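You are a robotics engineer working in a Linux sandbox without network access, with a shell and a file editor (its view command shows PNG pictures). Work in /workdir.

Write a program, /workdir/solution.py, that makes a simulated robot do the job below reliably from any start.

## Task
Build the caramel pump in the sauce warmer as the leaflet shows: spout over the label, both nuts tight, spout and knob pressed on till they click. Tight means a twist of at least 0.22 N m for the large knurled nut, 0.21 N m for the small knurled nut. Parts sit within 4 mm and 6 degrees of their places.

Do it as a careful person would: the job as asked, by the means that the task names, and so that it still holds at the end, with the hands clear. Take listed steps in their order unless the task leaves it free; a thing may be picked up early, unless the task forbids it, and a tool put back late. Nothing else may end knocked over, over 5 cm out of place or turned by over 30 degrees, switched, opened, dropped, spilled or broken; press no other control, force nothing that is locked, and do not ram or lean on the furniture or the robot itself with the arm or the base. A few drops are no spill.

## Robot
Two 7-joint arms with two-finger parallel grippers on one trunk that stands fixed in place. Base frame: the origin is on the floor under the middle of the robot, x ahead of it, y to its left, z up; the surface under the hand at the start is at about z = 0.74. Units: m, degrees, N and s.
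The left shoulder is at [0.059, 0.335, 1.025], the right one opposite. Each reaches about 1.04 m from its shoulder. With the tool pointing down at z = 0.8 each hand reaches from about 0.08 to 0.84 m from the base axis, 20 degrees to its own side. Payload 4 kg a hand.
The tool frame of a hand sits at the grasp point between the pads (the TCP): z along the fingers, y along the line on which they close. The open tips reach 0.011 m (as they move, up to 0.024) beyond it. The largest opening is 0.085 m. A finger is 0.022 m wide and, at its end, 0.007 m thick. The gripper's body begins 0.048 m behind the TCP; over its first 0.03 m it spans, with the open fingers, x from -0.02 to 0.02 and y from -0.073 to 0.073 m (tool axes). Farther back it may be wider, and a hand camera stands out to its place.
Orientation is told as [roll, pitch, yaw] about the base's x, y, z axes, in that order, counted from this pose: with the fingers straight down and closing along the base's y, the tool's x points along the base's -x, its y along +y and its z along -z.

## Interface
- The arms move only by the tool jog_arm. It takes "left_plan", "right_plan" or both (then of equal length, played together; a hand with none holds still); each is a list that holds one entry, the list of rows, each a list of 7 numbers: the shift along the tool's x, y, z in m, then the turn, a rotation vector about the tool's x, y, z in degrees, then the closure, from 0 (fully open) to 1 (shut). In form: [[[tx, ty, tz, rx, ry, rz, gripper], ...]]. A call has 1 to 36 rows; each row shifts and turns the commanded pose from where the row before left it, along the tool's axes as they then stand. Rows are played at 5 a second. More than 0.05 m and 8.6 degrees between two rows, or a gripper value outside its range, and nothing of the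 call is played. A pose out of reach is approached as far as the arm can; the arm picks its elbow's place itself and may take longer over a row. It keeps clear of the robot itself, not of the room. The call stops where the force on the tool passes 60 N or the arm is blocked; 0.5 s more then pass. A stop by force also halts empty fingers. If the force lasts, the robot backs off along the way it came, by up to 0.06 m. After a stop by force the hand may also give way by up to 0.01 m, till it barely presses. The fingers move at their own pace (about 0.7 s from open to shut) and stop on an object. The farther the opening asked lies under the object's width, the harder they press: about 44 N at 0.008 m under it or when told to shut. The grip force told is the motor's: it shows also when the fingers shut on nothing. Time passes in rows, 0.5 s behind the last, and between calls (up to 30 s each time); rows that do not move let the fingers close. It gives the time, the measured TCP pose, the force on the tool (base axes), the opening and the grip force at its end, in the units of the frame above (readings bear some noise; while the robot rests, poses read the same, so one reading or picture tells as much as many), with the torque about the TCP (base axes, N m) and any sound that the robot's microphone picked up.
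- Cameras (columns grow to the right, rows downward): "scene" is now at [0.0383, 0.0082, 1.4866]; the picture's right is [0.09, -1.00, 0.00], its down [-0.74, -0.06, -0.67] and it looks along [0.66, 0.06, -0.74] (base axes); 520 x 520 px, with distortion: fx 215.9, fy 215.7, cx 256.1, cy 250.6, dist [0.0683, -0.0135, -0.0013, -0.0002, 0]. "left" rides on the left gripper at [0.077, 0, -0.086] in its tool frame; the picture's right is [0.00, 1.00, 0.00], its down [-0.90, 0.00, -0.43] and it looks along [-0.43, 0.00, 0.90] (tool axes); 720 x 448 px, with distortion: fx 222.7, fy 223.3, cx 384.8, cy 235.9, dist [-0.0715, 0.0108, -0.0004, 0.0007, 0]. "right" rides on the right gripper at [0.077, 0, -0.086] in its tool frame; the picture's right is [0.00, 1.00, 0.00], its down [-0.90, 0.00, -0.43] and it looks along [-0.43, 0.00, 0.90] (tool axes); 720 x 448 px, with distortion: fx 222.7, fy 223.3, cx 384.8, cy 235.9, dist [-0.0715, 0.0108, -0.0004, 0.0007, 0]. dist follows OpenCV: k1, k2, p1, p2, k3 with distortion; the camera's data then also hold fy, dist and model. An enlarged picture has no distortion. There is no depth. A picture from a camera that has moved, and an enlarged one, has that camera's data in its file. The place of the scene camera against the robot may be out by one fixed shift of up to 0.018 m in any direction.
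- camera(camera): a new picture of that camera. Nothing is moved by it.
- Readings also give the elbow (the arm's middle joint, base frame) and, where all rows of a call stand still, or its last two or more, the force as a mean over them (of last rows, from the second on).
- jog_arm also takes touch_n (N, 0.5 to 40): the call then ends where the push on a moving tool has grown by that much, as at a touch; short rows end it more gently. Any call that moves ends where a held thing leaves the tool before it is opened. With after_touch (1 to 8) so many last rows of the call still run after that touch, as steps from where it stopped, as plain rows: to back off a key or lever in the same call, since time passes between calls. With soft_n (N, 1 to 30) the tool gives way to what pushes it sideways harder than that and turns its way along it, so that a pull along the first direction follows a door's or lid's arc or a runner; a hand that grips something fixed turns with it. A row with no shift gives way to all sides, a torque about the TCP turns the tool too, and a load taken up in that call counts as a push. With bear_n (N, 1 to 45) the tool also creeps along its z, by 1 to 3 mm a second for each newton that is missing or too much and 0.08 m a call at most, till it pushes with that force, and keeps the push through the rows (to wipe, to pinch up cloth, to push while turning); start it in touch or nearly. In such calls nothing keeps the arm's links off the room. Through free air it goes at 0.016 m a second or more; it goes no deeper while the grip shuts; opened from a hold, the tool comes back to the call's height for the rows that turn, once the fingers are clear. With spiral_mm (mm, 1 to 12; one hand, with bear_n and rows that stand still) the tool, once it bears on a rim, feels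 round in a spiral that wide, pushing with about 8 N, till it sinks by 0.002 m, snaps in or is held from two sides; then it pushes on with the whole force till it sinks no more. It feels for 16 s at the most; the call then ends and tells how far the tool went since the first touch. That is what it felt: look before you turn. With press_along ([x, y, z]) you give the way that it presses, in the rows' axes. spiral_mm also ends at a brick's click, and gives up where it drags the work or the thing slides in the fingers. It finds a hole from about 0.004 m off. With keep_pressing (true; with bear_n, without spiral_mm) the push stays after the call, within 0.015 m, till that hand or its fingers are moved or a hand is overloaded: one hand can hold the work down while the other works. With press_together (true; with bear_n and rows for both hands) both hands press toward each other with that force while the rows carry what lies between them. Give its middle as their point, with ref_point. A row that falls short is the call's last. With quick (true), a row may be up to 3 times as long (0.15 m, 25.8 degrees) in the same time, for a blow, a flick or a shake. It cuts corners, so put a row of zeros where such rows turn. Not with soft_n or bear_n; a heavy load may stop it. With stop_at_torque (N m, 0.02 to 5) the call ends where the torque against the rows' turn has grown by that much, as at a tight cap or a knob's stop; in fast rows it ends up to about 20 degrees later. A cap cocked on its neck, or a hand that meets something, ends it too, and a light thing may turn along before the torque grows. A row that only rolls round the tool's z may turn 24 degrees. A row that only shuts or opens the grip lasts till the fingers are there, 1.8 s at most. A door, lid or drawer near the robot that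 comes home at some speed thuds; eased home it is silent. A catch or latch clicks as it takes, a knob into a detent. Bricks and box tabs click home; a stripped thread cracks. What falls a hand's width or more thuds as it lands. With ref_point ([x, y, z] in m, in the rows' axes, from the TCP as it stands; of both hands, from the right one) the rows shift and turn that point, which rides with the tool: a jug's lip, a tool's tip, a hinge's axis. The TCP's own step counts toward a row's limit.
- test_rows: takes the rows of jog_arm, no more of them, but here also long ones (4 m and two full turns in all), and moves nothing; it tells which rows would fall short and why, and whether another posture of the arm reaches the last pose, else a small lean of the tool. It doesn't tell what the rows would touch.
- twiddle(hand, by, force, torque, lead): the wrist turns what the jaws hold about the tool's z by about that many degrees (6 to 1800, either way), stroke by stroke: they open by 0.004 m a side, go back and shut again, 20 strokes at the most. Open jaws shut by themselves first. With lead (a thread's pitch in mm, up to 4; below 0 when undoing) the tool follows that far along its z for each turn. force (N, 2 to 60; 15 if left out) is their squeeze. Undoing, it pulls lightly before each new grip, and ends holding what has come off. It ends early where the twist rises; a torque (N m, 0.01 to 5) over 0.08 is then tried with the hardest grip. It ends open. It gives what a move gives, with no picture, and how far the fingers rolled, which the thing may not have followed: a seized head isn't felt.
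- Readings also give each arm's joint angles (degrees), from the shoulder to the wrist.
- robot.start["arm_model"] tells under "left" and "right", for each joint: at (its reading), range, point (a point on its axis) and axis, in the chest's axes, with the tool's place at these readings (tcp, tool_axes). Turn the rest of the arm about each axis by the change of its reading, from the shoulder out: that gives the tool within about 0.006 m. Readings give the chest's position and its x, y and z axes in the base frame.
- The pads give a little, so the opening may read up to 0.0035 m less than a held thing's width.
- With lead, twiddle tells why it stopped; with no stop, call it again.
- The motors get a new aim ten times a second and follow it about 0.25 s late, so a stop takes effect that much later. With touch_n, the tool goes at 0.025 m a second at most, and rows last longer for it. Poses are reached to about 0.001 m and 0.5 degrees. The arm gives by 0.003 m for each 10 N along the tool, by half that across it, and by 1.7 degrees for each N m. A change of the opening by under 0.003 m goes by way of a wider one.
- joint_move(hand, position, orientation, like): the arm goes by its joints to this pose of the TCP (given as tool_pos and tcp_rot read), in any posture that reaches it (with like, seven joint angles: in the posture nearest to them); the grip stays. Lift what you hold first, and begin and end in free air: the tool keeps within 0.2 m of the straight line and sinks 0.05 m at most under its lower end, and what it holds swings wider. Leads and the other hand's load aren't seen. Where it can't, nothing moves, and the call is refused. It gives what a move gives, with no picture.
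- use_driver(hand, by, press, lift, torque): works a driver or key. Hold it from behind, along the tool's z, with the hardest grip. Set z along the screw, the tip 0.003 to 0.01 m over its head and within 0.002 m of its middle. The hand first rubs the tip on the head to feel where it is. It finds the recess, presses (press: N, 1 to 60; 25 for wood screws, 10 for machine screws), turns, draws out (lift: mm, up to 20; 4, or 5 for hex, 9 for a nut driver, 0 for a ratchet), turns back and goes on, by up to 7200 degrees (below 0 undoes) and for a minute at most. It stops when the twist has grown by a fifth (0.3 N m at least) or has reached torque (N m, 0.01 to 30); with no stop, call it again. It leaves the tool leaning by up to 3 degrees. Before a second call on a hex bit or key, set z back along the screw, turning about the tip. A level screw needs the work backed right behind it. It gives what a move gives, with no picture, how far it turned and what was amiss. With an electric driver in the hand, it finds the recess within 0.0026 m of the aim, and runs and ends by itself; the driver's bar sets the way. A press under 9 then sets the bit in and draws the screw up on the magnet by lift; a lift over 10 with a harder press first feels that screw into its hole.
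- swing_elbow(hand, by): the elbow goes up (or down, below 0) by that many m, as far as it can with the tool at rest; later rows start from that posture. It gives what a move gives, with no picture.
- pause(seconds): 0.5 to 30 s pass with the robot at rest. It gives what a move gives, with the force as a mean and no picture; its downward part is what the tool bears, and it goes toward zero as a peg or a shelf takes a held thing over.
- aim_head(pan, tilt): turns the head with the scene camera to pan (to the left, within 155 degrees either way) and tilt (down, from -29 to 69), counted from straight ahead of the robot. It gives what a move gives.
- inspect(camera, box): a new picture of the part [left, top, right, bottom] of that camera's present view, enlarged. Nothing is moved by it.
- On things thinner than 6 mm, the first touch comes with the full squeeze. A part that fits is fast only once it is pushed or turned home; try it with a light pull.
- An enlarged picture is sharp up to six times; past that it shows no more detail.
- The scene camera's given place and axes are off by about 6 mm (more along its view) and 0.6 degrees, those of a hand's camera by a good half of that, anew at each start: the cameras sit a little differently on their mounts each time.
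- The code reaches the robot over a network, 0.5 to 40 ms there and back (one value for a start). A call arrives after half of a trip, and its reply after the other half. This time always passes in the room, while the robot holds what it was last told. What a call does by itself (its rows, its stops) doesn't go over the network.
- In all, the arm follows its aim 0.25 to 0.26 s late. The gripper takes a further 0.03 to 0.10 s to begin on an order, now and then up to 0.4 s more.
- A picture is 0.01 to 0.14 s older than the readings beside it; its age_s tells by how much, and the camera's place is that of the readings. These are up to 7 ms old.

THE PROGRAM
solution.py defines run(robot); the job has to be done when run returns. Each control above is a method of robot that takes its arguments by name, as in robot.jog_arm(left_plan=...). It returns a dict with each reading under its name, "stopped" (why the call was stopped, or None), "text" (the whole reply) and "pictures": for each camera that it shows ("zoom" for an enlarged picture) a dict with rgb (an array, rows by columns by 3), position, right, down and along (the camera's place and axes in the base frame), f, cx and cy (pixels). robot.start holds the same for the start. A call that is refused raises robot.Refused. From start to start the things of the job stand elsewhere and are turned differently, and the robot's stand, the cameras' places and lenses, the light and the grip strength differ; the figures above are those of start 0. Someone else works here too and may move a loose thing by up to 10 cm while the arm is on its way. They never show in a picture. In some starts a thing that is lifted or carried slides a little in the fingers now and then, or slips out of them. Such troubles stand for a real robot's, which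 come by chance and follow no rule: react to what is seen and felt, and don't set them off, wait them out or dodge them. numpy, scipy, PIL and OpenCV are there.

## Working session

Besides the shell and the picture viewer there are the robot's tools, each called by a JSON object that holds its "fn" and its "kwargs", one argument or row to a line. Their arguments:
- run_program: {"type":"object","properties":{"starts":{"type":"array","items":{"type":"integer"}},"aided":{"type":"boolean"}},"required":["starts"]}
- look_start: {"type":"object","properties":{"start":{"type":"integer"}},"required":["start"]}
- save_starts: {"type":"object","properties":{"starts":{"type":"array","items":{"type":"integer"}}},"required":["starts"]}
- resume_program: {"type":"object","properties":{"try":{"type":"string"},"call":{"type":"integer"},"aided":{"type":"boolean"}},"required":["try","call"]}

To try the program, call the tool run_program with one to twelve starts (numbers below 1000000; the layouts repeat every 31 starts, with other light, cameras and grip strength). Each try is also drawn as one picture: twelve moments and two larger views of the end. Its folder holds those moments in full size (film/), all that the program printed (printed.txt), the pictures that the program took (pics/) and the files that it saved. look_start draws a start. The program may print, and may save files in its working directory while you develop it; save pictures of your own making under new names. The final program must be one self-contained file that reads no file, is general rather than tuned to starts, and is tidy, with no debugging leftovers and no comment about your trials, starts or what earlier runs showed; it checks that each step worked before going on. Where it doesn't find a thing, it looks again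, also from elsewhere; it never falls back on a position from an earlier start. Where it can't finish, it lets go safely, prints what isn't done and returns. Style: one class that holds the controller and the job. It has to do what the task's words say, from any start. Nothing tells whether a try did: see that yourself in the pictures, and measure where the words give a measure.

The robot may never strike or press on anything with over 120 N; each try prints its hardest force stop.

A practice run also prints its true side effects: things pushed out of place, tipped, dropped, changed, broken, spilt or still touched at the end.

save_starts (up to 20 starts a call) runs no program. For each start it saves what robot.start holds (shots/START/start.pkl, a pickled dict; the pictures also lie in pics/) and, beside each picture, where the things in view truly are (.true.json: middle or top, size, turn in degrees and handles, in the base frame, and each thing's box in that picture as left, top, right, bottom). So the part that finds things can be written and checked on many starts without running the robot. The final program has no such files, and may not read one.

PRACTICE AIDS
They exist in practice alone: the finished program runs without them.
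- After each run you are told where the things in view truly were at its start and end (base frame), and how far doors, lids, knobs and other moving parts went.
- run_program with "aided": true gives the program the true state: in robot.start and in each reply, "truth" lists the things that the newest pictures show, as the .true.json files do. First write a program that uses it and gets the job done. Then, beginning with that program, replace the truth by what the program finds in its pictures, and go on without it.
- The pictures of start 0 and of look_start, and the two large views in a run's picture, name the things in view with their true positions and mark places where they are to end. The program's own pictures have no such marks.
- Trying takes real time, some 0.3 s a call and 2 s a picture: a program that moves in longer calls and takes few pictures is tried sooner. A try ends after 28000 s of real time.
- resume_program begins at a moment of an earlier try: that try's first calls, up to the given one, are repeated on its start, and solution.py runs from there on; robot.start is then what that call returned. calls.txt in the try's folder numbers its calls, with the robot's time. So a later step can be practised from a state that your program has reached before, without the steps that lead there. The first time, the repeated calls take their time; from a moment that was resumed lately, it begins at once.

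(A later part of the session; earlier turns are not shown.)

```bash
cd /workdir && cat src/20_motion.py src/30_seeing.py
```

```text
class PumpBuilder:
    """The controller of the two arms and the job that they do."""

    def __init__(self, robot):
        self.robot = robot
        self.readings = robot.start
        self.aim = {hand: self.pose(hand) for hand in HANDS}
        self.opening = dict.fromkeys(HANDS, FULL_OPENING)
        self.lens = {hand: robot.start['pictures'][hand] for hand in HANDS}
        self.mount_error = {hand: np.eye(4) for hand in HANDS}
        self.hand_points = np.vstack([surface(solid, 0.016) for solid in HAND_SOLIDS])
        self.cast = {}
        self.table_sides = None
        self.things = {thing.name: thing for thing in catalogue()}
        self.built = []
        self.failed_grasps = []
        self.held = None
        self.active = None
        self.snapped = False

    # ------------------------------------------------------------------------------ moving

    def call(self, control, **arguments):
        reply = getattr(self.robot, control)(**arguments)
        if 'left_tool_pos' in reply:
            self.readings = reply
        self.snapped |= any(sound in str(reply.get('heard')) for sound in ('snap', 'click'))
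        return reply

    def pose(self, hand):
        rotation = Rotation.from_euler('xyz', self.readings[f'{hand}_tcp_rot'], degrees=True)
        return frame(self.readings[f'{hand}_tool_pos'], rotation.as_matrix() @ FINGERS_DOWN)

    def gap(self, hand):
        return self.readings[f'{hand}_opening']

    def follow(self, hand, poses, step=0.04, still=0, **options):
        """Move straight from pose to pose; True if the hand got to the last one."""
        closure = float(np.clip(1 - self.opening[hand] / FULL_OPENING, 0, 1))
        rows, last = [], self.aim[hand]
        for pose in poses:
            shift, spin = pose[:3, 3] - last[:3, 3], angles(last[:3, :3].T @ pose[:3, :3])
            count = max(1, int(np.ceil(max(norm(shift) / step, norm(spin) / 8) - 1e-6)))
            for i in range(count):
                axes = last[:3, :3] @ turn(spin * i / count)
                rows.append([*(shift @ axes / count).tolist(), *(spin / count).tolist(), closure])
            last = pose
        rows += [[0.0] * 6 + [closure]] * still
        for first in range(0, len(rows), 36):
            reply = self.call('jog_arm', **{f'{hand}_plan': [rows[first:first + 36]]}, **options)
            upset = self.dropped(hand) or reply['stopped'] or any('out of reach' in key for key in reply)
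            if upset:
                break
        now = self.pose(hand)
        arrived = (not upset and norm(now[:3, 3] - last[:3, 3]) < 0.009
                   and norm(angles(now[:3, :3].T @ last[:3, :3])) < 2.5)
        self.aim[hand] = last if arrived and 'bear_n' not in options else now
        return arrived

    def dropped(self, hand):
        """Whether the held thing has just left the fingers; its place is then unknown."""
        thing = self.held
        if not thing or (self.gap(hand) > thing.least_gap and 'left the tool' not in str(self.readings['stopped'])):
            return False
        print(f'The {thing.name} slipped out of the fingers.')
        thing.last_seen = place(self.pose(hand) @ thing.grip, thing.centre[None])[0]
        thing.pose = self.held = None
        thing.dropped = thing.may_lie = True
        return True

    def settle(self, hand, goal, tolerance=0.0006):
        """Go slowly to a near pose, and correct until the hand is that close across z."""
        for _ in range(7):
            if not self.follow(hand, [goal], step=0.008, still=1):
                return False
            now = self.pose(hand)
            error, spin = now[:3, 3] - goal[:3, 3], angles(now[:3, :3] @ goal[:3, :3].T)
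            if norm(error[:2]) < tolerance and abs(error[2]) < 0.0012 and norm(spin) < 0.5:
                break
            self.aim[hand] = frame(goal[:3, 3] + 0.4 * error, turn(0.7 * spin) @ goal[:3, :3])
        return True

    def set_fingers(self, hand, opening):
        self.opening[hand] = opening
        self.follow(hand, [self.aim[hand]])

    def joints(self, hand, poses):
        """Joint angles that reach these poses with the elbow up, and whether the arm can."""
        mirror = np.array([1, SIDE[hand], 1])
        along, across = poses[..., :3, 2] * mirror, poses[..., :3, 1] * mirror * SIDE[hand]
        reach = poses[..., :3, 3] * mirror - WRIST_TO_TCP * along - SHOULDER
        azimuth = np.arctan2(reach[..., 1], reach[..., 0])
        cosine = (dot(reach, reach) - UPPER_ARM ** 2 - FOREARM ** 2) / (2 * UPPER_ARM * FOREARM)
        elbow = np.arccos(np.clip(cosine, -1, 1))
        shoulder = (np.arctan2(norm(reach[..., :2]), reach[..., 2])
                    - np.arctan2(FOREARM * np.sin(elbow), UPPER_ARM + FOREARM * np.cos(elbow)))
        out = np.stack([np.cos(azimuth), np.sin(azimuth), 0 * azimuth], -1)
        slope = (shoulder + elbow)[..., None]
        forearm = np.sin(slope) * out + np.cos(slope) * Z
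        hinge, bend = np.cross(Z, out), unit(np.cross(forearm, along))
        twist = np.arctan2(dot(np.cross(hinge, bend), forearm), dot(hinge, bend))
        roll = np.arctan2(dot(np.cross(bend, -across), along), dot(bend, -across))
        joints = np.degrees(np.stack([-azimuth, shoulder, 0 * elbow, elbow, twist,
                                      np.radians(between(forearm, along)), roll], -1))
        within = ((joints > JOINT_LIMITS[0]) & (joints < JOINT_LIMITS[1])).all(-1)
        return joints, within & (norm(poses[..., :2, 3]) > 0.28)

    def height_map(self, margin, without=()):
        """The top of whatever stands within the margin of each millimetre of the table."""
        tops = []
        for thing in self.things.values():
            if thing.pose is not None and thing is not self.held and thing.name not in without:
                for points in thing.hulls:
                    points = place(thing.pose, points)
                    tops.append((points[:, 2].max(), (points[:, 1::-1] - MAP_CORNER[::-1]) / MM))
        heights = np.full(MAP_CELLS, TABLE, np.float32)
        for top, outline in sorted(tops, key=lambda item: item[0]):
            outline = cv2.convexHull(np.round(outline).astype(np.int32))
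            cv2.fillConvexPoly(heights, outline, float(top))
            cv2.polylines(heights, [outline], True, float(top), 2 * round(margin / MM) + 1)
        return heights

    @staticmethod
    def clearance(heights, points):
        """How far each set of points stays above a height map, or above each of several."""
        cells = np.rint((points[..., :2] - MAP_CORNER) / MM).astype(int)
        cells = np.clip(cells, 0, np.array(MAP_CELLS) - 1)
        return (points[..., 2] - heights[..., cells[..., 0], cells[..., 1]]).min(-1)

    @staticmethod
    def finger_points(opening):
        return np.vstack([surface(solid, 0.008) for solid in finger_solids(opening)])

    def route(self, hand, goal):
        """Poses from the hand's aim to the goal that pass over everything, or None."""
        start = self.aim[hand]
        points = [self.hand_points, self.finger_points(self.gap(hand))]
        if self.held:
            points.append(place(self.held.grip, self.held.points))
        points, heights = np.vstack(points), self.height_map(0.012)
        a, b = start[:3, 3], goal[:3, 3]
        lean = swing(start[:3, 2], goal[:3, 2])
        twist = angles((turn(lean) @ start[:3, :3]).T @ goal[:3, :3])[2]
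        roll = self.joints(hand, start)[0][6]
        roll += 360 * round((self.readings[f'{hand}_joint angles'][6] - roll) / 360)
        rolled = self.joints(hand, goal)[0][6] - roll
        twist += 360 * round((SIDE[hand] * rolled - twist) / 360)
        inward = unit((SHOULDER * [1, SIDE[hand], 1] - (a + b) / 2) * [1, 1, 0])
        aside = unit(np.cross(Z, b - a))
        floor = min(a[2], b[2]) if self.held else max(min(a[2], b[2]), TABLE + 0.15)
        best = None
        detours = 0 * Z, 0.08 * inward, -0.1 * inward, 0.2 * inward, 0.12 * aside, -0.12 * aside
        for detour, pace in product(detours, (0, 0.9, -0.9)):
            length = norm((b - a)[:2]) + 1.5 * norm(detour)
            count = int(max(length / 0.03, (abs(twist) + norm(lean)) / 7.5)) + 1
            share = np.linspace(0, 1, 3 * count + 1)[:, None]
            leaned = share + pace * share * (1 - share)
            poses = frame(a + share * (b - a) + np.sin(np.pi * share) * detour,
                          turn(leaned * lean) @ start[:3, :3] @ turn(share * twist * Z))
            needed = poses[:, 2, 3] + 0.015 - self.clearance(heights, place(poses, points))
            needed = np.array([needed[max(0, 3 * i - 2):3 * i + 3].max() for i in range(count + 1)])
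            needed[[0, -1]] = np.maximum(needed[[0, -1]], [a[2], b[2]])
            poses = poses[::3]
            apart = norm(poses[:, None, :2, 3] - poses[None, :, :2, 3])
            needed = (needed - 1.2 * apart).max(1)
            for rank, lowest in enumerate((floor, max(a[2], b[2]), min(floor, TABLE + 0.1), TABLE)):
                poses[:, 2, 3] = np.maximum(needed, lowest)
                joints = self.joints(hand, poses)[0]
                if joints[:, 3].min() > 5 and joints[:, 5].max() < 116:
                    awkward = np.maximum(JOINT_LIMITS[0] - joints, joints - JOINT_LIMITS[1]).clip(0).max()
                    climb = max(0, needed.max() - max(a[2], b[2], floor))
                    cost = 1.5 * norm(detour) + 0.01 * abs(pace) + 0.02 * (rank + awkward) + 2 * climb
                    if best is None or cost < best[0]:
                        best = cost, [*poses.copy(), goal]
            if best and best[0] < 0.05 + 1.5 * norm(detour):
                break

    def travel(self, hand, goal):
        """Take a hand to a pose in free air, with the other arm out of the way."""
        if self.active not in (None, hand):
            self.park(self.active)
        if not self.held and self.readings[f'{hand}_joint angles'][5] < -5:
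            self.park(hand, afresh=True)
        self.active = hand
        for _ in range(2):
            path = self.route(hand, goal)
            if path is None:
                return False
            if self.follow(hand, path, step=0.03 if self.held else 0.045, still=1):
                return True
            if self.readings['stopped']:
                return False
        return False

    def park(self, hand, afresh=False):
        """Draw an arm back to its own side, and give it its usual posture again."""
        rest = frame((0.33, 0.56 * SIDE[hand], 1.08), turn(180 * Z) @ FINGERS_DOWN)
        self.active = None
        if afresh or not self.travel(hand, rest):
            self.follow(hand, [shifted(self.aim[hand], max(0, 1.08 - self.aim[hand][2, 3]) * Z)])
            self.call('joint_move', hand=hand, position=rest[:3, 3].tolist(),
                      orientation=[0, 0, 180], like=self.joints(hand, rest)[0].tolist())
            self.aim[hand] = self.pose(hand)
        self.active = None

    # ------------------------------------------------------------------------------ seeing

    def snap(self, hand, points, margin=0.03):
        """An enlarged picture of these points from where the hand is."""
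        lens = self.lens[hand]
        rays = place(np.linalg.inv(self.pose(hand) @ CAMERA_MOUNT), points)
        flat = np.clip(rays[:, :2] / np.maximum(rays[:, 2:], 0.01), -1.5, 1.5)
        square = dot(flat, flat)[:, None]
        pixels = flat * (1 + lens['dist'][0] * square + lens['dist'][1] * square ** 2) * lens['f']
        pixels += [lens['cx'], lens['cy']]
        distance, limits = norm(rays.mean(0)), np.array(lens['rgb'].shape[1::-1])
        half = np.clip(np.ptp(pixels, axis=0) / 2 + margin / distance * lens['f'], [64, 40], limits / 2)
        middle = np.clip((pixels.min(0) + pixels.max(0)) / 2, half, limits - half)
        area = np.r_[middle - half, middle + half].astype(int).tolist()
        return self.view(hand, self.call('inspect', camera=hand, box=area)['pictures']['zoom'], distance)

    def view(self, hand, picture, distance):
        """A picture with its camera, and a copy at the scale at which things are searched for."""
        axes = Rotation.from_matrix(np.transpose([picture[key] for key in ('right', 'down', 'along')]))
        sharp = np.ascontiguousarray(picture['rgb'])
        zoom = max(1, picture['f'] / distance / PIXELS_PER_METRE)
        return SimpleNamespace(
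            hand=hand, mount=frame(picture['position'], axes.as_matrix()), sharp=sharp, zoom=zoom,
            rgb=cv2.resize(sharp, None, fx=1 / zoom, fy=1 / zoom, interpolation=cv2.INTER_AREA),
            focal=picture['f'] / zoom, centre=(np.array([picture['cx'], picture['cy']]) + 0.5) / zoom - 0.5,
            own=moved(finger_solids(self.gap(hand)) + HAND_SOLIDS[:1], self.pose(hand)),
            scale=picture['f'] / zoom / distance, maps=None, explained=set())

    def camera(self, view):
        return view.mount @ self.mount_error[view.hand]

    def project(self, view, points):
        """Pixels of points in the base frame, and whether they lie in the picture."""
        camera = self.camera(view)
        rays = (points - camera[:3, 3]) @ camera[:3, :3]
        pixels = view.focal * rays[..., :2] / np.maximum(rays[..., 2:], 0.01) + view.centre
        return pixels, ((pixels > 3) & (pixels < np.array(view.rgb.shape[1::-1]) - 4)).all(-1)

    @staticmethod
    def shades(rgb):
        logs = np.log(cv2.GaussianBlur(rgb.astype(np.float32), (0, 0), 0.8) + 6)
        return logs @ np.float32([[1, 0, 1 / 3], [-1, -1, 1 / 3], [0, 1, 1 / 3]])

    def balance(self, hand, views):
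        """Learn a camera's colour cast from the table, which fills most of these views."""
        shades = np.vstack([self.shades(view.rgb[::6, ::6]).reshape(-1, 3) for view in views])
        blue = shades[:, 1] - shades[:, 0]
        self.cast[hand] = np.float32(np.median(shades[blue > np.median(blue)], 0) - COLOURS['table'][0])

    def find_table(self, views):
        spots = np.c_[grid(*(np.arange(low, high, 0.01) for low, high in WORK_AREA.T))]
        spots, blue = np.c_[spots, np.full(len(spots), TABLE)], np.zeros(len(spots), bool)
        for view in views:
            pixels, inside = self.project(view, spots)
            wide = cv2.erode(self.maps(view)[0], np.ones((25, 25)))
            blue[inside] |= wide[tuple(pixels[inside, ::-1].astype(int).T)] > 150
        self.table_sides = ConvexHull(spots[blue, :2]).equations

    def inside_table(self, spots):
        """How far these spots are from the nearest edge of the table."""
        return 0.01 - (spots[:, :2] @ self.table_sides[:, :2].T + self.table_sides[:, 2]).max(1)

    def maps(self, view):
        """For each pixel, 0 to 200: how well it fits each colour and each direction of an edge."""
        if view.maps is None:
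            shades = self.shades(view.rgb) - self.cast[view.hand]
            fits = [1 / (1 + norm((shades - np.float32(middle)) / np.float32(width)) ** 6)
                    for middle, width in COLOURS.values()]
< truncated lines 277-285 >
...t(dx, dx) + dot(dy, dy)))
            fits += [0.5 + (even * np.cos(double) + odd * np.sin(double)) / (2 * power + 0.002)
                     for double in np.arange(DIRECTIONS, dtype=np.float32) * 2 * np.pi / DIRECTIONS]
            view.maps = (200 * np.clip(fits, 0, 1)).astype(np.uint8)
        return view.maps

    def others(self, thing):
        return [other for other in self.things.values() if other is not thing and other.pose is not None]

    def cover(self, view, hulls):
        """The part of a view that these convex things take up."""
        covered = np.zeros(view.rgb.shape[:2], np.uint8)
        for hull in hulls:
            pixels = np.clip(self.project(view, hull)[0], -9999, 9999)
            cv2.fillConvexPoly(covered, cv2.convexHull(pixels.astype(np.int32)), 1)
        return covered

    def explain(self, view, wanted):
        """Make what is known to be in a view count as background, and wipe out its edges."""
        known = {other.name for other in self.others(wanted)} | {'fingers'}
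        if not view.explained <= known:
            view.maps, view.explained = None, set()
        maps = self.maps(view)
        for name in known - view.explained:
            thing = self.things.get(name)
            hulls = [surface(solid, 1) for solid in (moved(thing.solids, thing.pose) if thing else view.own[:-1])]
            covered = cv2.dilate(self.cover(view, hulls), np.ones((7, 7)))
            traced = covered.copy()
            if name in SUPPORTS and covered.any():
                tops = self.cover(view, [hull[hull[:, 2] > hull[:, 2].max() - 2 * MM] for hull in hulls])
                traced &= 1 - cv2.dilate(tops, np.ones((11, 11)))
                points, tangents = self.visible_edges(thing, thing.pose, view)
                reach = tangents * max(0.002, thing.size / 40)
                for ends in self.project(view, np.stack([points - reach, points + reach], 1))[0].astype(int):
                    cv2.line(traced, *ends.tolist(), 1, 3)
            maps[0, covered > 0] = 200
            maps[EDGE:, traced > 0] = 100
            maps[CHANNELS.index('shiny'), traced > 0] //= 2
        view.explained = known

    def unhidden(self, thing, view, points):
        """Which points lie in the picture and behind neither the fingers nor another thing."""
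        eye, middle = self.camera(view)[:3, 3], points.reshape(-1, 3).mean(0)
        solids = list(view.own)
        for other in self.others(thing):
            offset, sight = place(other.pose, other.centre[None])[0] - eye, unit(middle - eye)
            if norm(offset - dot(offset, sight) * sight) < 0.7 * (other.size + thing.size):
                solids += moved(other.solids, other.pose)
        return self.project(view, points)[1] & (first_hit(solids, eye, points, 0.4 * MM)[1] > 1)

    def visible_edges(self, thing, pose, view):
        if not self.project(view, place(pose, thing.edges[:, :3]))[1].any():
            return np.zeros((2, 0, 3))
        points, shown = outline(thing, place(np.linalg.inv(pose), self.camera(view)[None, :3, 3]))
        points, tangents = place(pose, points[0]), thing.edges[:, 3:6] @ pose[:3, :3].T
        shown = shown[0] & self.unhidden(thing, view, points)
        shown &= norm(np.cross(tangents, unit(points - self.camera(view)[:3, 3]))) > 0.25
        return points[shown], tangents[shown]

    def rate(self, thing, poses, views, samples=None):
        """How well a thing's edges and colours at each pose agree with the views, from 0 to 1;
        roughly, if only so many samples are to be used."""
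        if thing.sketches is None:
            thing.sketches = [part[:, :150] for part in templates(thing, thing.centre + 0.35 * SIGHT_LINES)]
        tallies, best = np.zeros((2, 3, len(poses))), np.zeros(len(poses))
        centres = place(poses, thing.centre[None])[:, 0]
        for view in views:
            camera, (pixels, _) = self.camera(view), self.project(view, centres)
            reach = 0.4 * thing.size * view.focal / norm(centres - camera[:3, 3])
            half = np.array(view.rgb.shape[1::-1]) / 2
            chosen = np.flatnonzero((np.abs(pixels - half) < half + reach[:, None]).all(1))
            if not len(chosen):
                continue
            local = np.float32(np.linalg.inv(camera) @ poses[chosen])
            eyes = -np.einsum('ni,nij->nj', local[:, :3, 3], local[:, :3, :3])
            if samples:
                sight = ((eyes - thing.centre) @ SIGHT_LINES.T).argmax(1)
                points, tangents, channels = (part[sight, :samples] for part in thing.sketches)
            else:
                points, tangents, channels = templates(thing, eyes)
            x, y, z = np.swapaxes(local[:, :3, :3] @ np.swapaxes(points, 1, 2) + local[:, :3, 3:], 0, 1)
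            dx, dy, dz = np.swapaxes(local[:, :3, :3] @ np.swapaxes(tangents, 1, 2), 0, 1)
            bearing = np.rint(np.arctan2(dy - dz * y / z, dx - dz * x / z) * (DIRECTIONS / np.pi)).astype(int)
            u = (view.focal * x / z + float(view.centre[0] + 0.5)).astype(int)
            v = (view.focal * y / z + float(view.centre[1] + 0.5)).astype(int)
            inside = (u > 0) & (u < 2 * half[0]) & (v > 0) & (v < 2 * half[1])
            if not samples:
                inside &= self.unhidden(thing, view, place(poses[chosen], points))
            kinds = np.float32([channels == EDGE, (channels > 0) & (channels < EDGE), channels == 0])
            layers = channels + (channels == EDGE) * (bearing % DIRECTIONS)
            answers = np.float32(self.maps(view)[layers, v * inside, u * inside] * inside) / 200
            tally = np.array([dot(kinds, answers), dot(kinds, np.float32(inside))]) / np.maximum(kinds.sum(2), 1)
            tallies[..., chosen] += tally
            best[chosen] = np.maximum(best[chosen], self.merit(tally) * (tally[1, 0] > 0.8))
        return np.maximum(self.merit(tallies), best) if samples else self.merit(tallies)

    @staticmethod
    def merit(tally):
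        edges, colour, around = tally[0] / np.maximum(tally[1], 1e-6)
        seen = np.minimum(1, tally[1, 0] / 0.5)
        return seen * (0.2 + 0.8 * np.maximum(2 * edges - 1, 0)) * colour * (0.4 + 0.6 * around)

    def edge_offsets(self, view, pixels, normals, reach):
        """How far along its normal the nearest strong edge is from each pixel, and how strong."""
        pixels, reach = (pixels + 0.5) * view.zoom - 0.5, reach * view.zoom
        steps = np.arange(-int(2 * reach), int(2 * reach) + 1) / 2
        across = normals[:, None, None] * steps[:, None, None]
        along = (normals[:, ::-1] * [1, -1])[:, None, None] * np.arange(-2, 3)[:, None] * 1.3 * view.zoom
        where = np.float32(pixels[:, None, None] + across + along).reshape(len(pixels), -1, 2)
        profile = cv2.remap(view.sharp, where, None, cv2.INTER_LINEAR, borderMode=cv2.BORDER_REPLICATE)
        profile = np.log(profile.reshape(len(pixels), len(steps), -1, 3).mean(2) + 20)
        slope = norm(gaussian_filter1d(profile, 1.6, axis=1, order=1, mode='nearest')) * 2
        before, peak, after = slope[:, :-2], slope[:, 1:-1], slope[:, 2:]
        merit = (peak >= before) * (peak > after) * peak * np.exp(-1.2 * (steps[1:-1] / reach) ** 2)
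        pick = np.arange(len(pixels)), merit.argmax(1)
        shift = (before - after)[pick] / np.minimum(2 * (before - 2 * peak + after)[pick], -1e-9)
        offset = steps[1:-1][pick[1]] + np.clip(shift, -1, 1) / 2
        return offset / view.zoom, merit[pick] / (merit[pick] + 0.03)

    def fit(self, thing, pose, views, play, reach=2 * MM, pivot=None, calibrate=False):
        """Draw a thing's edges onto those in the views.  The play says how far it may shift (mm)
        and turn (degrees): a row of six, or of six for each of several ways."""
        play = np.diag(play) if np.ndim(play) == 1 else np.array(play)
        play = play * np.repeat([MM, np.pi / 180], 3)
        pivot, gone = place(pose, (thing.centre if pivot is None else pivot)[None])[0], np.zeros(len(play) + 6)
        hand, start, start_error = views[0].hand, pose, self.mount_error[views[0].hand]
        mount_play = calibrate * np.repeat([3 * MM, 0.008], 3)
        for share in (1, 1, 0.6, 0.6, 0.4, 0.4):
            rows, offsets, weights = [np.eye(len(gone))], [-gone], [np.ones(len(gone))]
            for view in views:
                points, tangents = self.visible_edges(thing, pose, view)
                if len(points) < 4:
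                    continue
                camera, pixels = self.camera(view), self.project(view, points)[0]
                normals = unit(self.project(view, points + 1e-4 * tangents)[0] - pixels)[:, ::-1] * [1, -1]
                depth = (points - camera[:3, 3]) @ camera[:3, 2]
                window = max(2.5 / view.zoom, share * reach * view.focal / depth.mean())
                offset, strength = self.edge_offsets(view, pixels, normals, window)
                pull = np.c_[normals * view.focal, -dot(normals, pixels - view.centre)] / depth[:, None]
                rays, push = (points - camera[:3, 3]) @ camera[:3, :3], pull @ camera[:3, :3].T
                rows.append(np.c_[np.c_[push, np.cross(points - pivot, push)] @ play.T,
                                  -np.c_[pull, np.cross(rays, pull)] * mount_play])
                offsets.append(offset)
                noise = 0.7 / view.zoom + 0.5 * MM * view.focal / depth.mean()
                weights.append(strength / (1 + (2.5 * offset / window) ** 2) / noise ** 2)
            root = np.sqrt(np.concatenate(weights))
            gone += np.linalg.lstsq(np.vstack(rows) * root[:, None], np.concatenate(offsets) * root, rcond=None)[0]
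            motion, error = gone[:-6] @ play, gone[-6:] * mount_play
            pose = frame(pivot + motion[:3], turn(np.degrees(motion[3:]))) @ frame(-pivot) @ start
            self.mount_error[hand] = start_error @ frame(error[:3], turn(np.degrees(error[3:])))
        return pose

    @staticmethod
    def resting_play(pose):
        return (5, 5, 0.1, 0.1, 0.1, 5) if abs(pose[2, 2]) > 0.999 else (5, 5, 0.3, 0.7, 0.7, 5)

    @staticmethod
    def hint(view, thing, colour):
        """The pixels that have a thing's telling colour and some edge near them."""
        span = np.ones((2 * int(min(0.25 * thing.size, 0.03) * view.scale) + 1,) * 2)
        coloured = cv2.dilate(view.maps[CHANNELS.index(colour)], span if thing.size < 0.05 else np.ones((5, 5)))
        return (coloured > 110) & (cv2.dilate(view.maps[EDGE:].max(0), span) > 150)

    def search(self, thing, views, rests=None, near=None):
        """Leads on where a thing may be, on the table or on other things, best first."""
        step = max(2 * MM, thing.size / 22)
        low, high = WORK_AREA if near is None else (near[:2] - 0.14, near[:2] + 0.14)
        spots = grid(np.arange(low[0], high[0], step), np.arange(low[1], high[1], step))
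        heights = self.height_map(0, [thing.name])
        spots = np.c_[spots, -self.clearance(heights, np.c_[spots, 0 * spots[:, 0]][:, None])]
        spots = spots[(spots[:, 2] < TABLE + 0.125) & (self.inside_table(spots) > 0.015)]
        for view in views:
            self.explain(view, thing)
        found = []
        for rest in thing.rests if rests is None else rests:
            upright, hinted = abs(rest[2, 2]) > 0.99, np.zeros(len(spots), bool)
            for view in views:
                hint = self.hint(view, thing, thing.anchor_colours[0 if upright else -1])
                pixels, inside = self.project(view, spots + place(rest, thing.anchor[None]))
                hinted[inside] |= hint[tuple(pixels[inside, ::-1].astype(int).T)]
            sweep = 360 / (thing.symmetry if upright else 1)
            yaws = np.arange(0, sweep, 360 if sweep < 20 else 8)
            yaws = yaws[np.abs(wrap(yaws)) < 90] if thing.name in ('warmer', 'leaflet') else yaws
            trials = np.c_[np.repeat(spots[hinted], len(yaws), 0), np.tile(yaws, hinted.sum())]
            if not len(trials):
                continue
            nudges = grid(*[(-1, 0, 1)] * 2, [0], (-1, 0, 1) if len(yaws) > 1 else [0]) * [step, step, 0, 8]
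            poses = frame(trials[:, :3], turn(trials[:, 3:] * Z)) @ rest
            ratings = [self.rate(thing, poses[i:i + 4000], views, 32) for i in range(0, len(poses), 4000)]
            trials = trials[np.argsort(-np.concatenate(ratings))[:2500]]
            for scale, keep in ((0.5, 24), (0.25, 12), (0.12, 8), (0, 5)):
                poses = frame(trials[:, :3], turn(trials[:, 3:] * Z)) @ rest
                ratings, kept = self.rate(thing, poses, views, 150), []
                while len(kept) < keep and ratings.max() > 0:
                    kept.append(ratings.argmax())
                    apart = np.abs(trials - trials[kept[-1]])
                    ratings[(norm(apart[:, :2]) < 1.5 * step) & (np.abs(wrap(apart[:, 3])) < 13)] = 0
                if not kept:
                    break
                trials = (trials[kept, None] + scale * nudges).reshape(-1, 4)
            for pose in poses[kept]:
                pose = self.fit(thing, pose, views, self.resting_play(pose), step)
                found.append(self.lead(thing, pose, views))
        return sorted(found, key=lambda lead: -lead.worth)

    def lead(self, thing, pose, views):
        """A pose with its rating, and its worth against the thing's other poses: more if it
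        accounts for more edges, less if it is perched high up."""
        inner = place(pose, (thing.points[::5] + thing.centre) / 2)
        taken = distance_to([s for other in self.others(thing) for s in moved(other.solids, other.pose)], inner)
        rating = self.rate(thing, pose[None], views)[0] * (1 - 0.8 * np.mean(taken == 0))
        edges = outline(thing, thing.centre + 0.3 * pose[None, 2, :3])[1].sum()
        perched = place(pose, thing.points)[:, 2].min() > TABLE + 0.015
        return SimpleNamespace(pose=pose, rating=rating, worth=rating * edges ** 0.4 * (0.6 if perched else 1))

    def leaning(self, thing, pose, views):
        """The best pose near this one in which a thing leans on whatever is under it."""
        heights, chance = self.height_map(0, [thing.name]), np.random.default_rng(0)
        poses = pose[None]
        for scale in (1, 0.6, 0.35, 0.2):
            poses = poses[chance.integers(len(poses), size=700)]
            centres = place(poses, thing.centre[None])[:, 0]
            shifts, leans = chance.normal(0, scale, (2, len(poses), 3))
            poses = (frame(centres + shifts * (0.003 + thing.size / 20), turn(leans * [13, 13, 6]))
                     @ frame(-centres) @ poses)
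            poses = shifted(poses, -self.clearance(heights, place(poses, thing.points))[:, None] * Z)
            poses = poses[np.argsort(-self.rate(thing, poses, views, 150))[:10]]
        leads = [self.lead(thing, self.fit(thing, pose, views, (2, 2, 1.5, 3, 3, 3)), views) for pose in poses[:3]]
        return max(leads, key=lambda lead: lead.rating)
```

```bash
cd /workdir && cat src/40_finding.py src/50_planning.py
```

```text
    # ----------------------------------------------------------------------------- finding

    def look(self, hand, points, distance=0.2, slope=0, bearing=0, margin=0.04):
        """A view of these points from that far, that much off the vertical and from that side,
        or from as near to this as the arm can; None if it gets to no such place."""
        target = (points.min(0) + points.max(0)) / 2
        outward = target - SHOULDER * [1, SIDE[hand], 1]
        leans, sides, backs = grid((0, 10, -10, 20, 30), (0, 20, -20, 45, -45), (0, 0.04, 0.08, 0.14)).T
        heading = np.degrees(np.arctan2(outward[1], outward[0])) - SIDE[hand] * bearing + sides
        axes = (turn(heading[:, None] * Z) @ turn(-(slope + 12 + leans)[:, None] * Y)
                @ turn(180 * Z) @ FINGERS_DOWN)
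        eyes = target - (distance + backs)[:, None] * (axes @ turn(-12 * Y) @ Z)
        poses = frame(eyes - axes @ CAMERA_MOUNT[:3, 3], axes)
        outer = np.vstack([self.hand_points, self.finger_points(self.gap(hand))])
        costs = np.abs(leans) / 10 + np.abs(sides) / 40 + backs / 0.03 + self.strain(hand, shifted(poses, 0.02 * Z))
        costs[self.clearance(self.height_map(0.02), place(poses, outer)) < 0.02] = np.inf
        for pose in poses[np.argsort(costs)[:min(4, np.isfinite(costs).sum())]]:
            if self.travel(hand, pose):
                return self.snap(hand, points, margin)
        return None

    def look_either(self, points, *where, **how):
        """The same with the hand in use if the points are near enough, else with the nearer."""
        def far(hand):
            return norm(points.mean(0) - SHOULDER * [1, SIDE[hand], 1]) - 0.1 * (hand == self.active)
        for hand in sorted(HANDS, key=far):
            view = self.look(hand, points, *where, **how)
            if view:
                return [view]
        return []

    def overview(self, shift=0.0):
        """Views of the whole work area from well above the tallest thing."""
        views = []
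        for hand, lanes in (('left', (0.42, 0.12)), ('right', (-0.5, -0.2))):
            for y, rows in zip(lanes, ((0.40, 0.62, 0.84), (0.84, 0.62, 0.40))):
                for x in rows:
                    axes = turn((-12 if x < 0.7 else -18) * Y) @ turn(180 * Z) @ FINGERS_DOWN
                    eye = np.array([min(x, 0.8) - abs(shift) / 2, y + shift, 1.17])
                    if self.travel(hand, frame(eye - axes @ CAMERA_MOUNT[:3, 3], axes)):
                        tile = [x, y, TABLE] + grid((-0.16, 0.16), (-0.24, 0.24), [0])
                        views.append(self.snap(hand, tile, 0))
        return views

    def take_stock(self, names, views):
        """Search the views for each of these things in turn; True if all of them are plain."""
        ratings = []
        for name in names:
            self.things[name].pose = None
        for thing in (self.things[name] for name in names):
            for rests in (thing.rests if thing.may_lie else thing.rests[:1], thing.rests):
                thing.leads = self.search(thing, views, rests)
                thing.rating = thing.leads[0].rating if thing.leads else 0
                if thing.rating > SURE or len(rests) == len(thing.rests):
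                    break
            thing.pose = thing.leads[0].pose if thing.leads else None
            ratings.append(thing.rating)
        return min(ratings) > LIKELY

    def calibrate(self, views):
        """Learn how each camera really sits on its hand, from the warmer seen from all round, and
        return these close views."""
        warmer, taken = self.things['warmer'], []
        for hand, play in (('right', (5, 5, 0.1, 0.05, 0.05, 2)), ('left', (0.2, 0.2, 0.1, 0.05, 0.05, 0.1))):
            top = place(warmer.pose, warmer.edges[:, :3])
            close = [self.look(hand, top, *where, margin=0.012) for where in
                     ((0.2, 0, -75), (0.28, 0, 75), (0.17, 0, 0), (0.22, 38, 55))]
            close = [view for view in close if view]
            if len(close) < 3:
                raise RuntimeError('the warmer could not be seen from close by')
            own = close + [view for view in views if view.hand == hand]
            for reach in (8 * MM, 3 * MM, 1.5 * MM):
                warmer.pose = self.fit(warmer, warmer.pose, own, play, reach, calibrate=True)
            if self.rate(warmer, warmer.pose[None], close)[0] < 0.25:
                raise RuntimeError('the warmer was not recognised')
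            taken += close
        return taken

    def find_label(self, views):
        """Turn the warmer's frame so that its label is at the low end of x."""
        warmer, shares = self.things['warmer'], []
        label = grid([-101], range(-40, 41, 8), range(25, 56, 6)) * MM
        ends = [warmer.pose, warmer.pose @ frame(rotation=turn(180 * Z))]
        for pose in ends:
            points, brown = place(pose, label), []
            for view in views:
                if dot(self.camera(view)[:3, 3] - points[0], pose[:3, 0]) < -0.05:
                    pixels = self.project(view, points[self.unhidden(warmer, view, points)])[0].astype(int)
                    brown += list(self.maps(view)[CHANNELS.index('brown'), pixels[:, 1], pixels[:, 0]] / 200)
            shares.append(np.mean(brown) if brown else 0.15)
        warmer.pose = ends[np.argmax(shares)]

    def survey(self):
        """Find the table, the furniture on it and all parts."""
        for hand in HANDS:
            self.park(hand, afresh=True)
        for shift in (0.0, 0.07, -0.07):
            views = self.overview(shift)
            for hand in HANDS:
                self.balance(hand, [view for view in views if view.hand == hand])
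            self.find_table(views)
            if self.take_stock(('leaflet', 'warmer'), views):
                break
        else:
            raise RuntimeError('the warmer and its leaflet were not found')
        self.take_stock(('well', 'body'), views)
        close = self.calibrate(views)
        self.find_label(views + close)
        for view in views:
            view.maps, view.explained = None, set()
        self.take_stock([name for name in self.things if name != 'warmer'], views)
        for thing in self.things.values():
            if thing.sites and (thing.rating < SURE or 'ball' in thing.name):
                self.locate(thing)

    def study(self, thing, pose):
        """Look closely at a place where a thing seems to be; the lead that this gives, if any."""
        for _ in range(2):
            thing.pose, points = pose, place(pose, thing.points)
            views = self.look_either(points, 0.17 + 0.4 * thing.size)
            if not views:
                return None
            self.explain(views[0], thing)
            best = self.lead(thing, self.fit(thing, pose, views, self.resting_play(pose), 3 * MM), views)
            if best.rating < SURE or thing.dropped:
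                best = max([best, *self.search(thing, views, near=pose[:3, 3])], key=lambda lead: lead.worth)
            pose = best.pose
            if best.rating < FAINT or norm(place(pose, thing.points).mean(0) - points.mean(0)) < 0.015:
                break
        if best.rating < FAINT or ('ball' in thing.name and self.is_other_ball(thing, pose, views)):
            return None
        thing.pose, points = pose, place(pose, thing.points)
        around = -self.clearance(self.height_map(0.1 * thing.size, [thing.name]), points * [1, 1, 0])
        if thing.name not in ('small ball', 'large ball') and (
                max(around, points[:, 2].min()) > TABLE + 0.004 or best.rating < LIKELY):
            views += self.look_either(points, 0.17 + 0.4 * thing.size, 30, 60)
            self.explain(views[-1], thing)
            best = self.lead(thing, self.fit(thing, pose, views, self.resting_play(pose)), views)
            tilted = self.leaning(thing, pose, views)
            best = tilted if tilted.rating > 1.12 * best.rating else best
        best.views = views
        return best

    def is_other_ball(self, thing, pose, views):
        """Whether the ball in view is the other one, in which case the two change places."""
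        balls = self.things['large ball'], self.things['small ball']
        other = balls[thing is balls[0]]
        if other.name in self.built:
            return False
        before, other.pose, thing.pose = other.pose, None, None
        self.explain(views[0], thing)
        poses = [self.fit(ball, pose, views, self.resting_play(pose)) for ball in balls]
        large, small = (self.rate(ball, pose[None], views)[0] for ball, pose in zip(balls, poses))
        mistaken = (large > 0.86 * small) != (thing is balls[0]) and max(large, small) > LIKELY
        other.pose = poses[thing is balls[0]] if mistaken else before
        if mistaken and before is not None:
            thing.leads.insert(0, SimpleNamespace(pose=before, rating=LIKELY))
        return mistaken

    def clues(self, thing):
        """Poses at which to look for a thing: where it was, near there, and then anywhere."""
        if thing.pose is not None:
            thing.last_seen = place(thing.pose, thing.centre[None])[0]
            yield thing.pose
        if thing.last_seen is not None:
            area = thing.last_seen * [1, 1, 0] + grid((-0.13, 0.13), (-0.13, 0.13), [TABLE])
            views = self.look_either(area, 0.4)
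            thing.leads = self.search(thing, views)[:2] + thing.leads
        for shift in (None, 0.07, -0.07):
            if shift:
                loose = [name for name in self.things if name not in ('warmer', 'leaflet', *self.built)]
                self.take_stock(loose, self.overview(shift))
            for _ in range(min(len(thing.leads), 6)):
                lead = thing.leads.pop(0)
                if lead.rating > FAINT:
                    yield lead.pose

    def locate(self, thing):
        """Make sure of where a loose thing lies. A doubtful sighting counts only when no better
        one turns up."""
        tried, best = [], None
        for pose in self.clues(thing):
            centre = place(pose, thing.centre[None])[0]
            if all(norm(centre - earlier) > 0.008 for earlier in tried):
                tried.append(centre)
                lead, thing.pose = self.study(thing, pose), None
                if lead and (best is None or lead.rating > best.rating):
                    best = lead
                if best and best.rating > thing.enough:
                    break
        if best is None:
            thing.pose = None
            raise RuntimeError(f'the {thing.name} was not found')
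        thing.pose, thing.views, thing.leads, thing.dropped = best.pose, best.views, [], False
        thing.enough = min(LIKELY, 0.8 * best.rating)

    # ---------------------------------------------------------------------------- planning

    def strain(self, hand, poses):
        """How awkward these tool poses are for an arm; infinite out of its reach."""
        joints, within = self.joints(hand, poses)
        cost = ((np.maximum(35 - joints[..., 3], 0) / 15) ** 2 + (joints[..., 6] / 130) ** 4
                + (np.maximum(joints[..., 5] - 95, 0) / 15) ** 2 + (joints[..., 4] / 100) ** 2
                + (np.maximum(joints[..., 0] - 35, 0) / 20) ** 2 + (np.maximum(28 - joints[..., 5], 0) / 10) ** 2)
        return np.where(within, cost, np.inf)

    def stop(self, thing, choices, pose, rise, reach=None):
        """A pose where a thing is taken or left: the tool's poses for all its turns and grasps
        there, and their cost for each hand as far as the arm and the bare table decide it."""
        tools = pose @ thing.turns[:, None] @ choices.poses
        lowest = tools[..., 2, 3] + np.einsum('kgi,gni->kgn', tools[..., 2, :3], choices.corners).min(-1)
        possible = (lowest > TABLE + 0.9 * MM) & (tools[..., 2, 2] < 0.2)
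        tool, approach = tools[possible], np.broadcast_to(choices.approaches, possible.shape)[possible]
        costs = np.full((2, *possible.shape), np.inf)
        for cost, hand in zip(costs, HANDS):
            needed = [tool, shifted(tool, rise * Z), shifted(backed(tool, approach), 0.025 * Z)]
            cost[possible] = np.max([self.strain(hand, poses) for poses in needed + ([reach(tool)] if reach else [])], 0)
            cost[possible] += (between(tool[:, :3, 2], -Z) / 28) ** 2
            for failed_hand, failed in self.failed_grasps:
                alike = (norm(tools[..., :3, 3] - failed[:3, 3]) < 0.012) & (dot(tools[..., :3, :3], failed[:3, :3]).min(-1) > 0.95)
                cost += 5 * alike * (hand == failed_hand)
        return SimpleNamespace(pose=pose, tools=tools, costs=costs, checked=False)

    def check_room(self, stop, choices, maps):
        """Add to a stop's costs for what stands in the hand's way there."""
        stop.checked = True
        turns, grips = np.nonzero(np.isfinite(stop.costs).any(0))
        for opening in np.unique(choices.openings[grips]):
            chosen = np.flatnonzero(choices.openings[grips] == opening)
            width = choices.grasps[grips[chosen[0]]].site.width
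            fingers = np.float32(np.vstack([self.finger_points(opening), self.finger_points(width)[::3]]))
            for part in np.array_split(chosen, len(chosen) // 300 + 1):
                tools, way = stop.tools[turns[part], grips[part]], choices.approaches[grips[part]]
                tools = np.float32([backed(tools, share * way) for share in (0, 0.4, 1)])
                tips = self.clearance(maps, place(tools, fingers)).min(1) < 0.8 * MM
                hand = self.clearance(maps, place(tools[::2], np.float32(self.hand_points))).min(1) < 2 * MM
                cost = [8, 3, 1] @ tips[1:] + [8, 3] @ hand[2:]
                stop.costs[:, turns[part], grips[part]] += np.where(tips[0] | hand[1], np.inf, cost)

    def room_maps(self, thing):
        return np.array([self.height_map(margin * MM, [thing.name]) for margin in (0, 1, 3, 7)])

    def free_spots(self, thing):
        """Bare places on the table: near the thing, between the arms and before each arm."""
        bare = self.height_map(0, [thing.name])[::10, ::10] < TABLE + MM
        spots = MAP_CORNER + 0.01 * np.argwhere(bare)
        room = np.minimum(distance_transform_edt(bare)[bare] * 0.01, self.inside_table(spots) + 0.02)
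        room -= 0.5 * thing.size
        wishes = (thing.pose[:2, 3], (0.38, 0), (0.48, 0.25), (0.48, -0.25))
        return [spots[np.argmin(norm(spots - wish) - 3 * np.minimum(room, 0.075) + (room < 0.025))] for wish in wishes]

    @staticmethod
    def choices(thing):
        """A thing's grasps as arrays, with the corners of the hand that may come lowest in each."""
        if thing.choices is None:
            found = grasps(thing)
            openings = np.array([grasp.site.opening for grasp in found])
            corners = {opening: np.vstack([surface(solid, 1) for solid in finger_solids(opening) + HAND_SOLIDS[::3]])
                       for opening in set(openings)}
            thing.choices = SimpleNamespace(
                grasps=found, openings=openings, corners=np.array([corners[opening] for opening in openings]),
                poses=np.array([grasp.pose for grasp in found]), costs=np.array([grasp.cost for grasp in found]),
                approaches=np.array([grasp.approach for grasp in found]),
                pinches=np.array([grasp.site.pinch for grasp in found]))
        return thing.choices

    def plan(self, thing, goal=None, rise=0.0):
        """The next move that brings a thing to the goal, or else to a bare place: straight there
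        if a grasp suits both ends, or first to the table to be taken anew."""
        choices = self.choices(thing)
        maps = self.room_maps(thing)
        stops = [self.stop(thing, choices, thing.pose, 0.05)]
        if goal is not None:
            stops.append(self.stop(thing, choices, goal, rise))
            stops[1].costs[..., choices.pinches] = np.inf
        first_relay = len(stops)
        while True:
            ends = np.full(len(stops), np.inf)
            ends[1:2 if goal is not None else None] = 0
            costs = np.array([stop.costs.min(1) for stop in stops])
            costs[first_relay:] += np.array([2 * norm(stop.pose[:2, 3] - thing.pose[:2, 3])
                                             for stop in stops[first_relay:]]).reshape(-1, 1, 1)
            values, switch = ends, np.array([[0.7 * (hand != self.active)] for hand in HANDS])
            for _ in range(4):
                arrivals = costs + values[:, None, None]
                totals = costs + arrivals.min(0) + choices.costs + RELAY_COST
                values = np.minimum(ends, totals.min((1, 2)))
            totals[0] += switch
            path, moves = [0], []
            while np.isfinite(values[0]) and ends[path[-1]] and len(path) < 6:
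                moves.append(np.unravel_index(totals[path[-1]].argmin(), totals.shape[1:]))
                path.append(arrivals[:, moves[-1][0], moves[-1][1]].argmin())
            unchecked = [stops[index] for index in path if not stops[index].checked]
            for stop in unchecked:
                self.check_room(stop, choices, maps)
            if unchecked:
                continue
            if len(stops) > first_relay or values[0] < 3 * RELAY_COST:
                break
            for spot in self.free_spots(thing):
                for rest in thing.rests:
                    sweep = 360 / (thing.symmetry if abs(rest[2, 2]) > 0.99 else 1)
                    stops += [self.stop(thing, choices, frame([*spot, TABLE], turn(yaw * Z)) @ rest, 0.05)
                              for yaw in np.arange(0, sweep, 45)]
        if not moves:
            raise RuntimeError(f'no grasp was found that takes the {thing.name} to its place')
        hand, index = moves[0]
        take, leave = (thing.turns[stops[i].costs[hand, :, index].argmin()] @ choices.poses[index] for i in path[:2])
        return SimpleNamespace(hand=HANDS[hand], grasp=choices.grasps[index], take=take, leave=leave,
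                               end=stops[path[1]].pose, final=not ends[path[1]])
```

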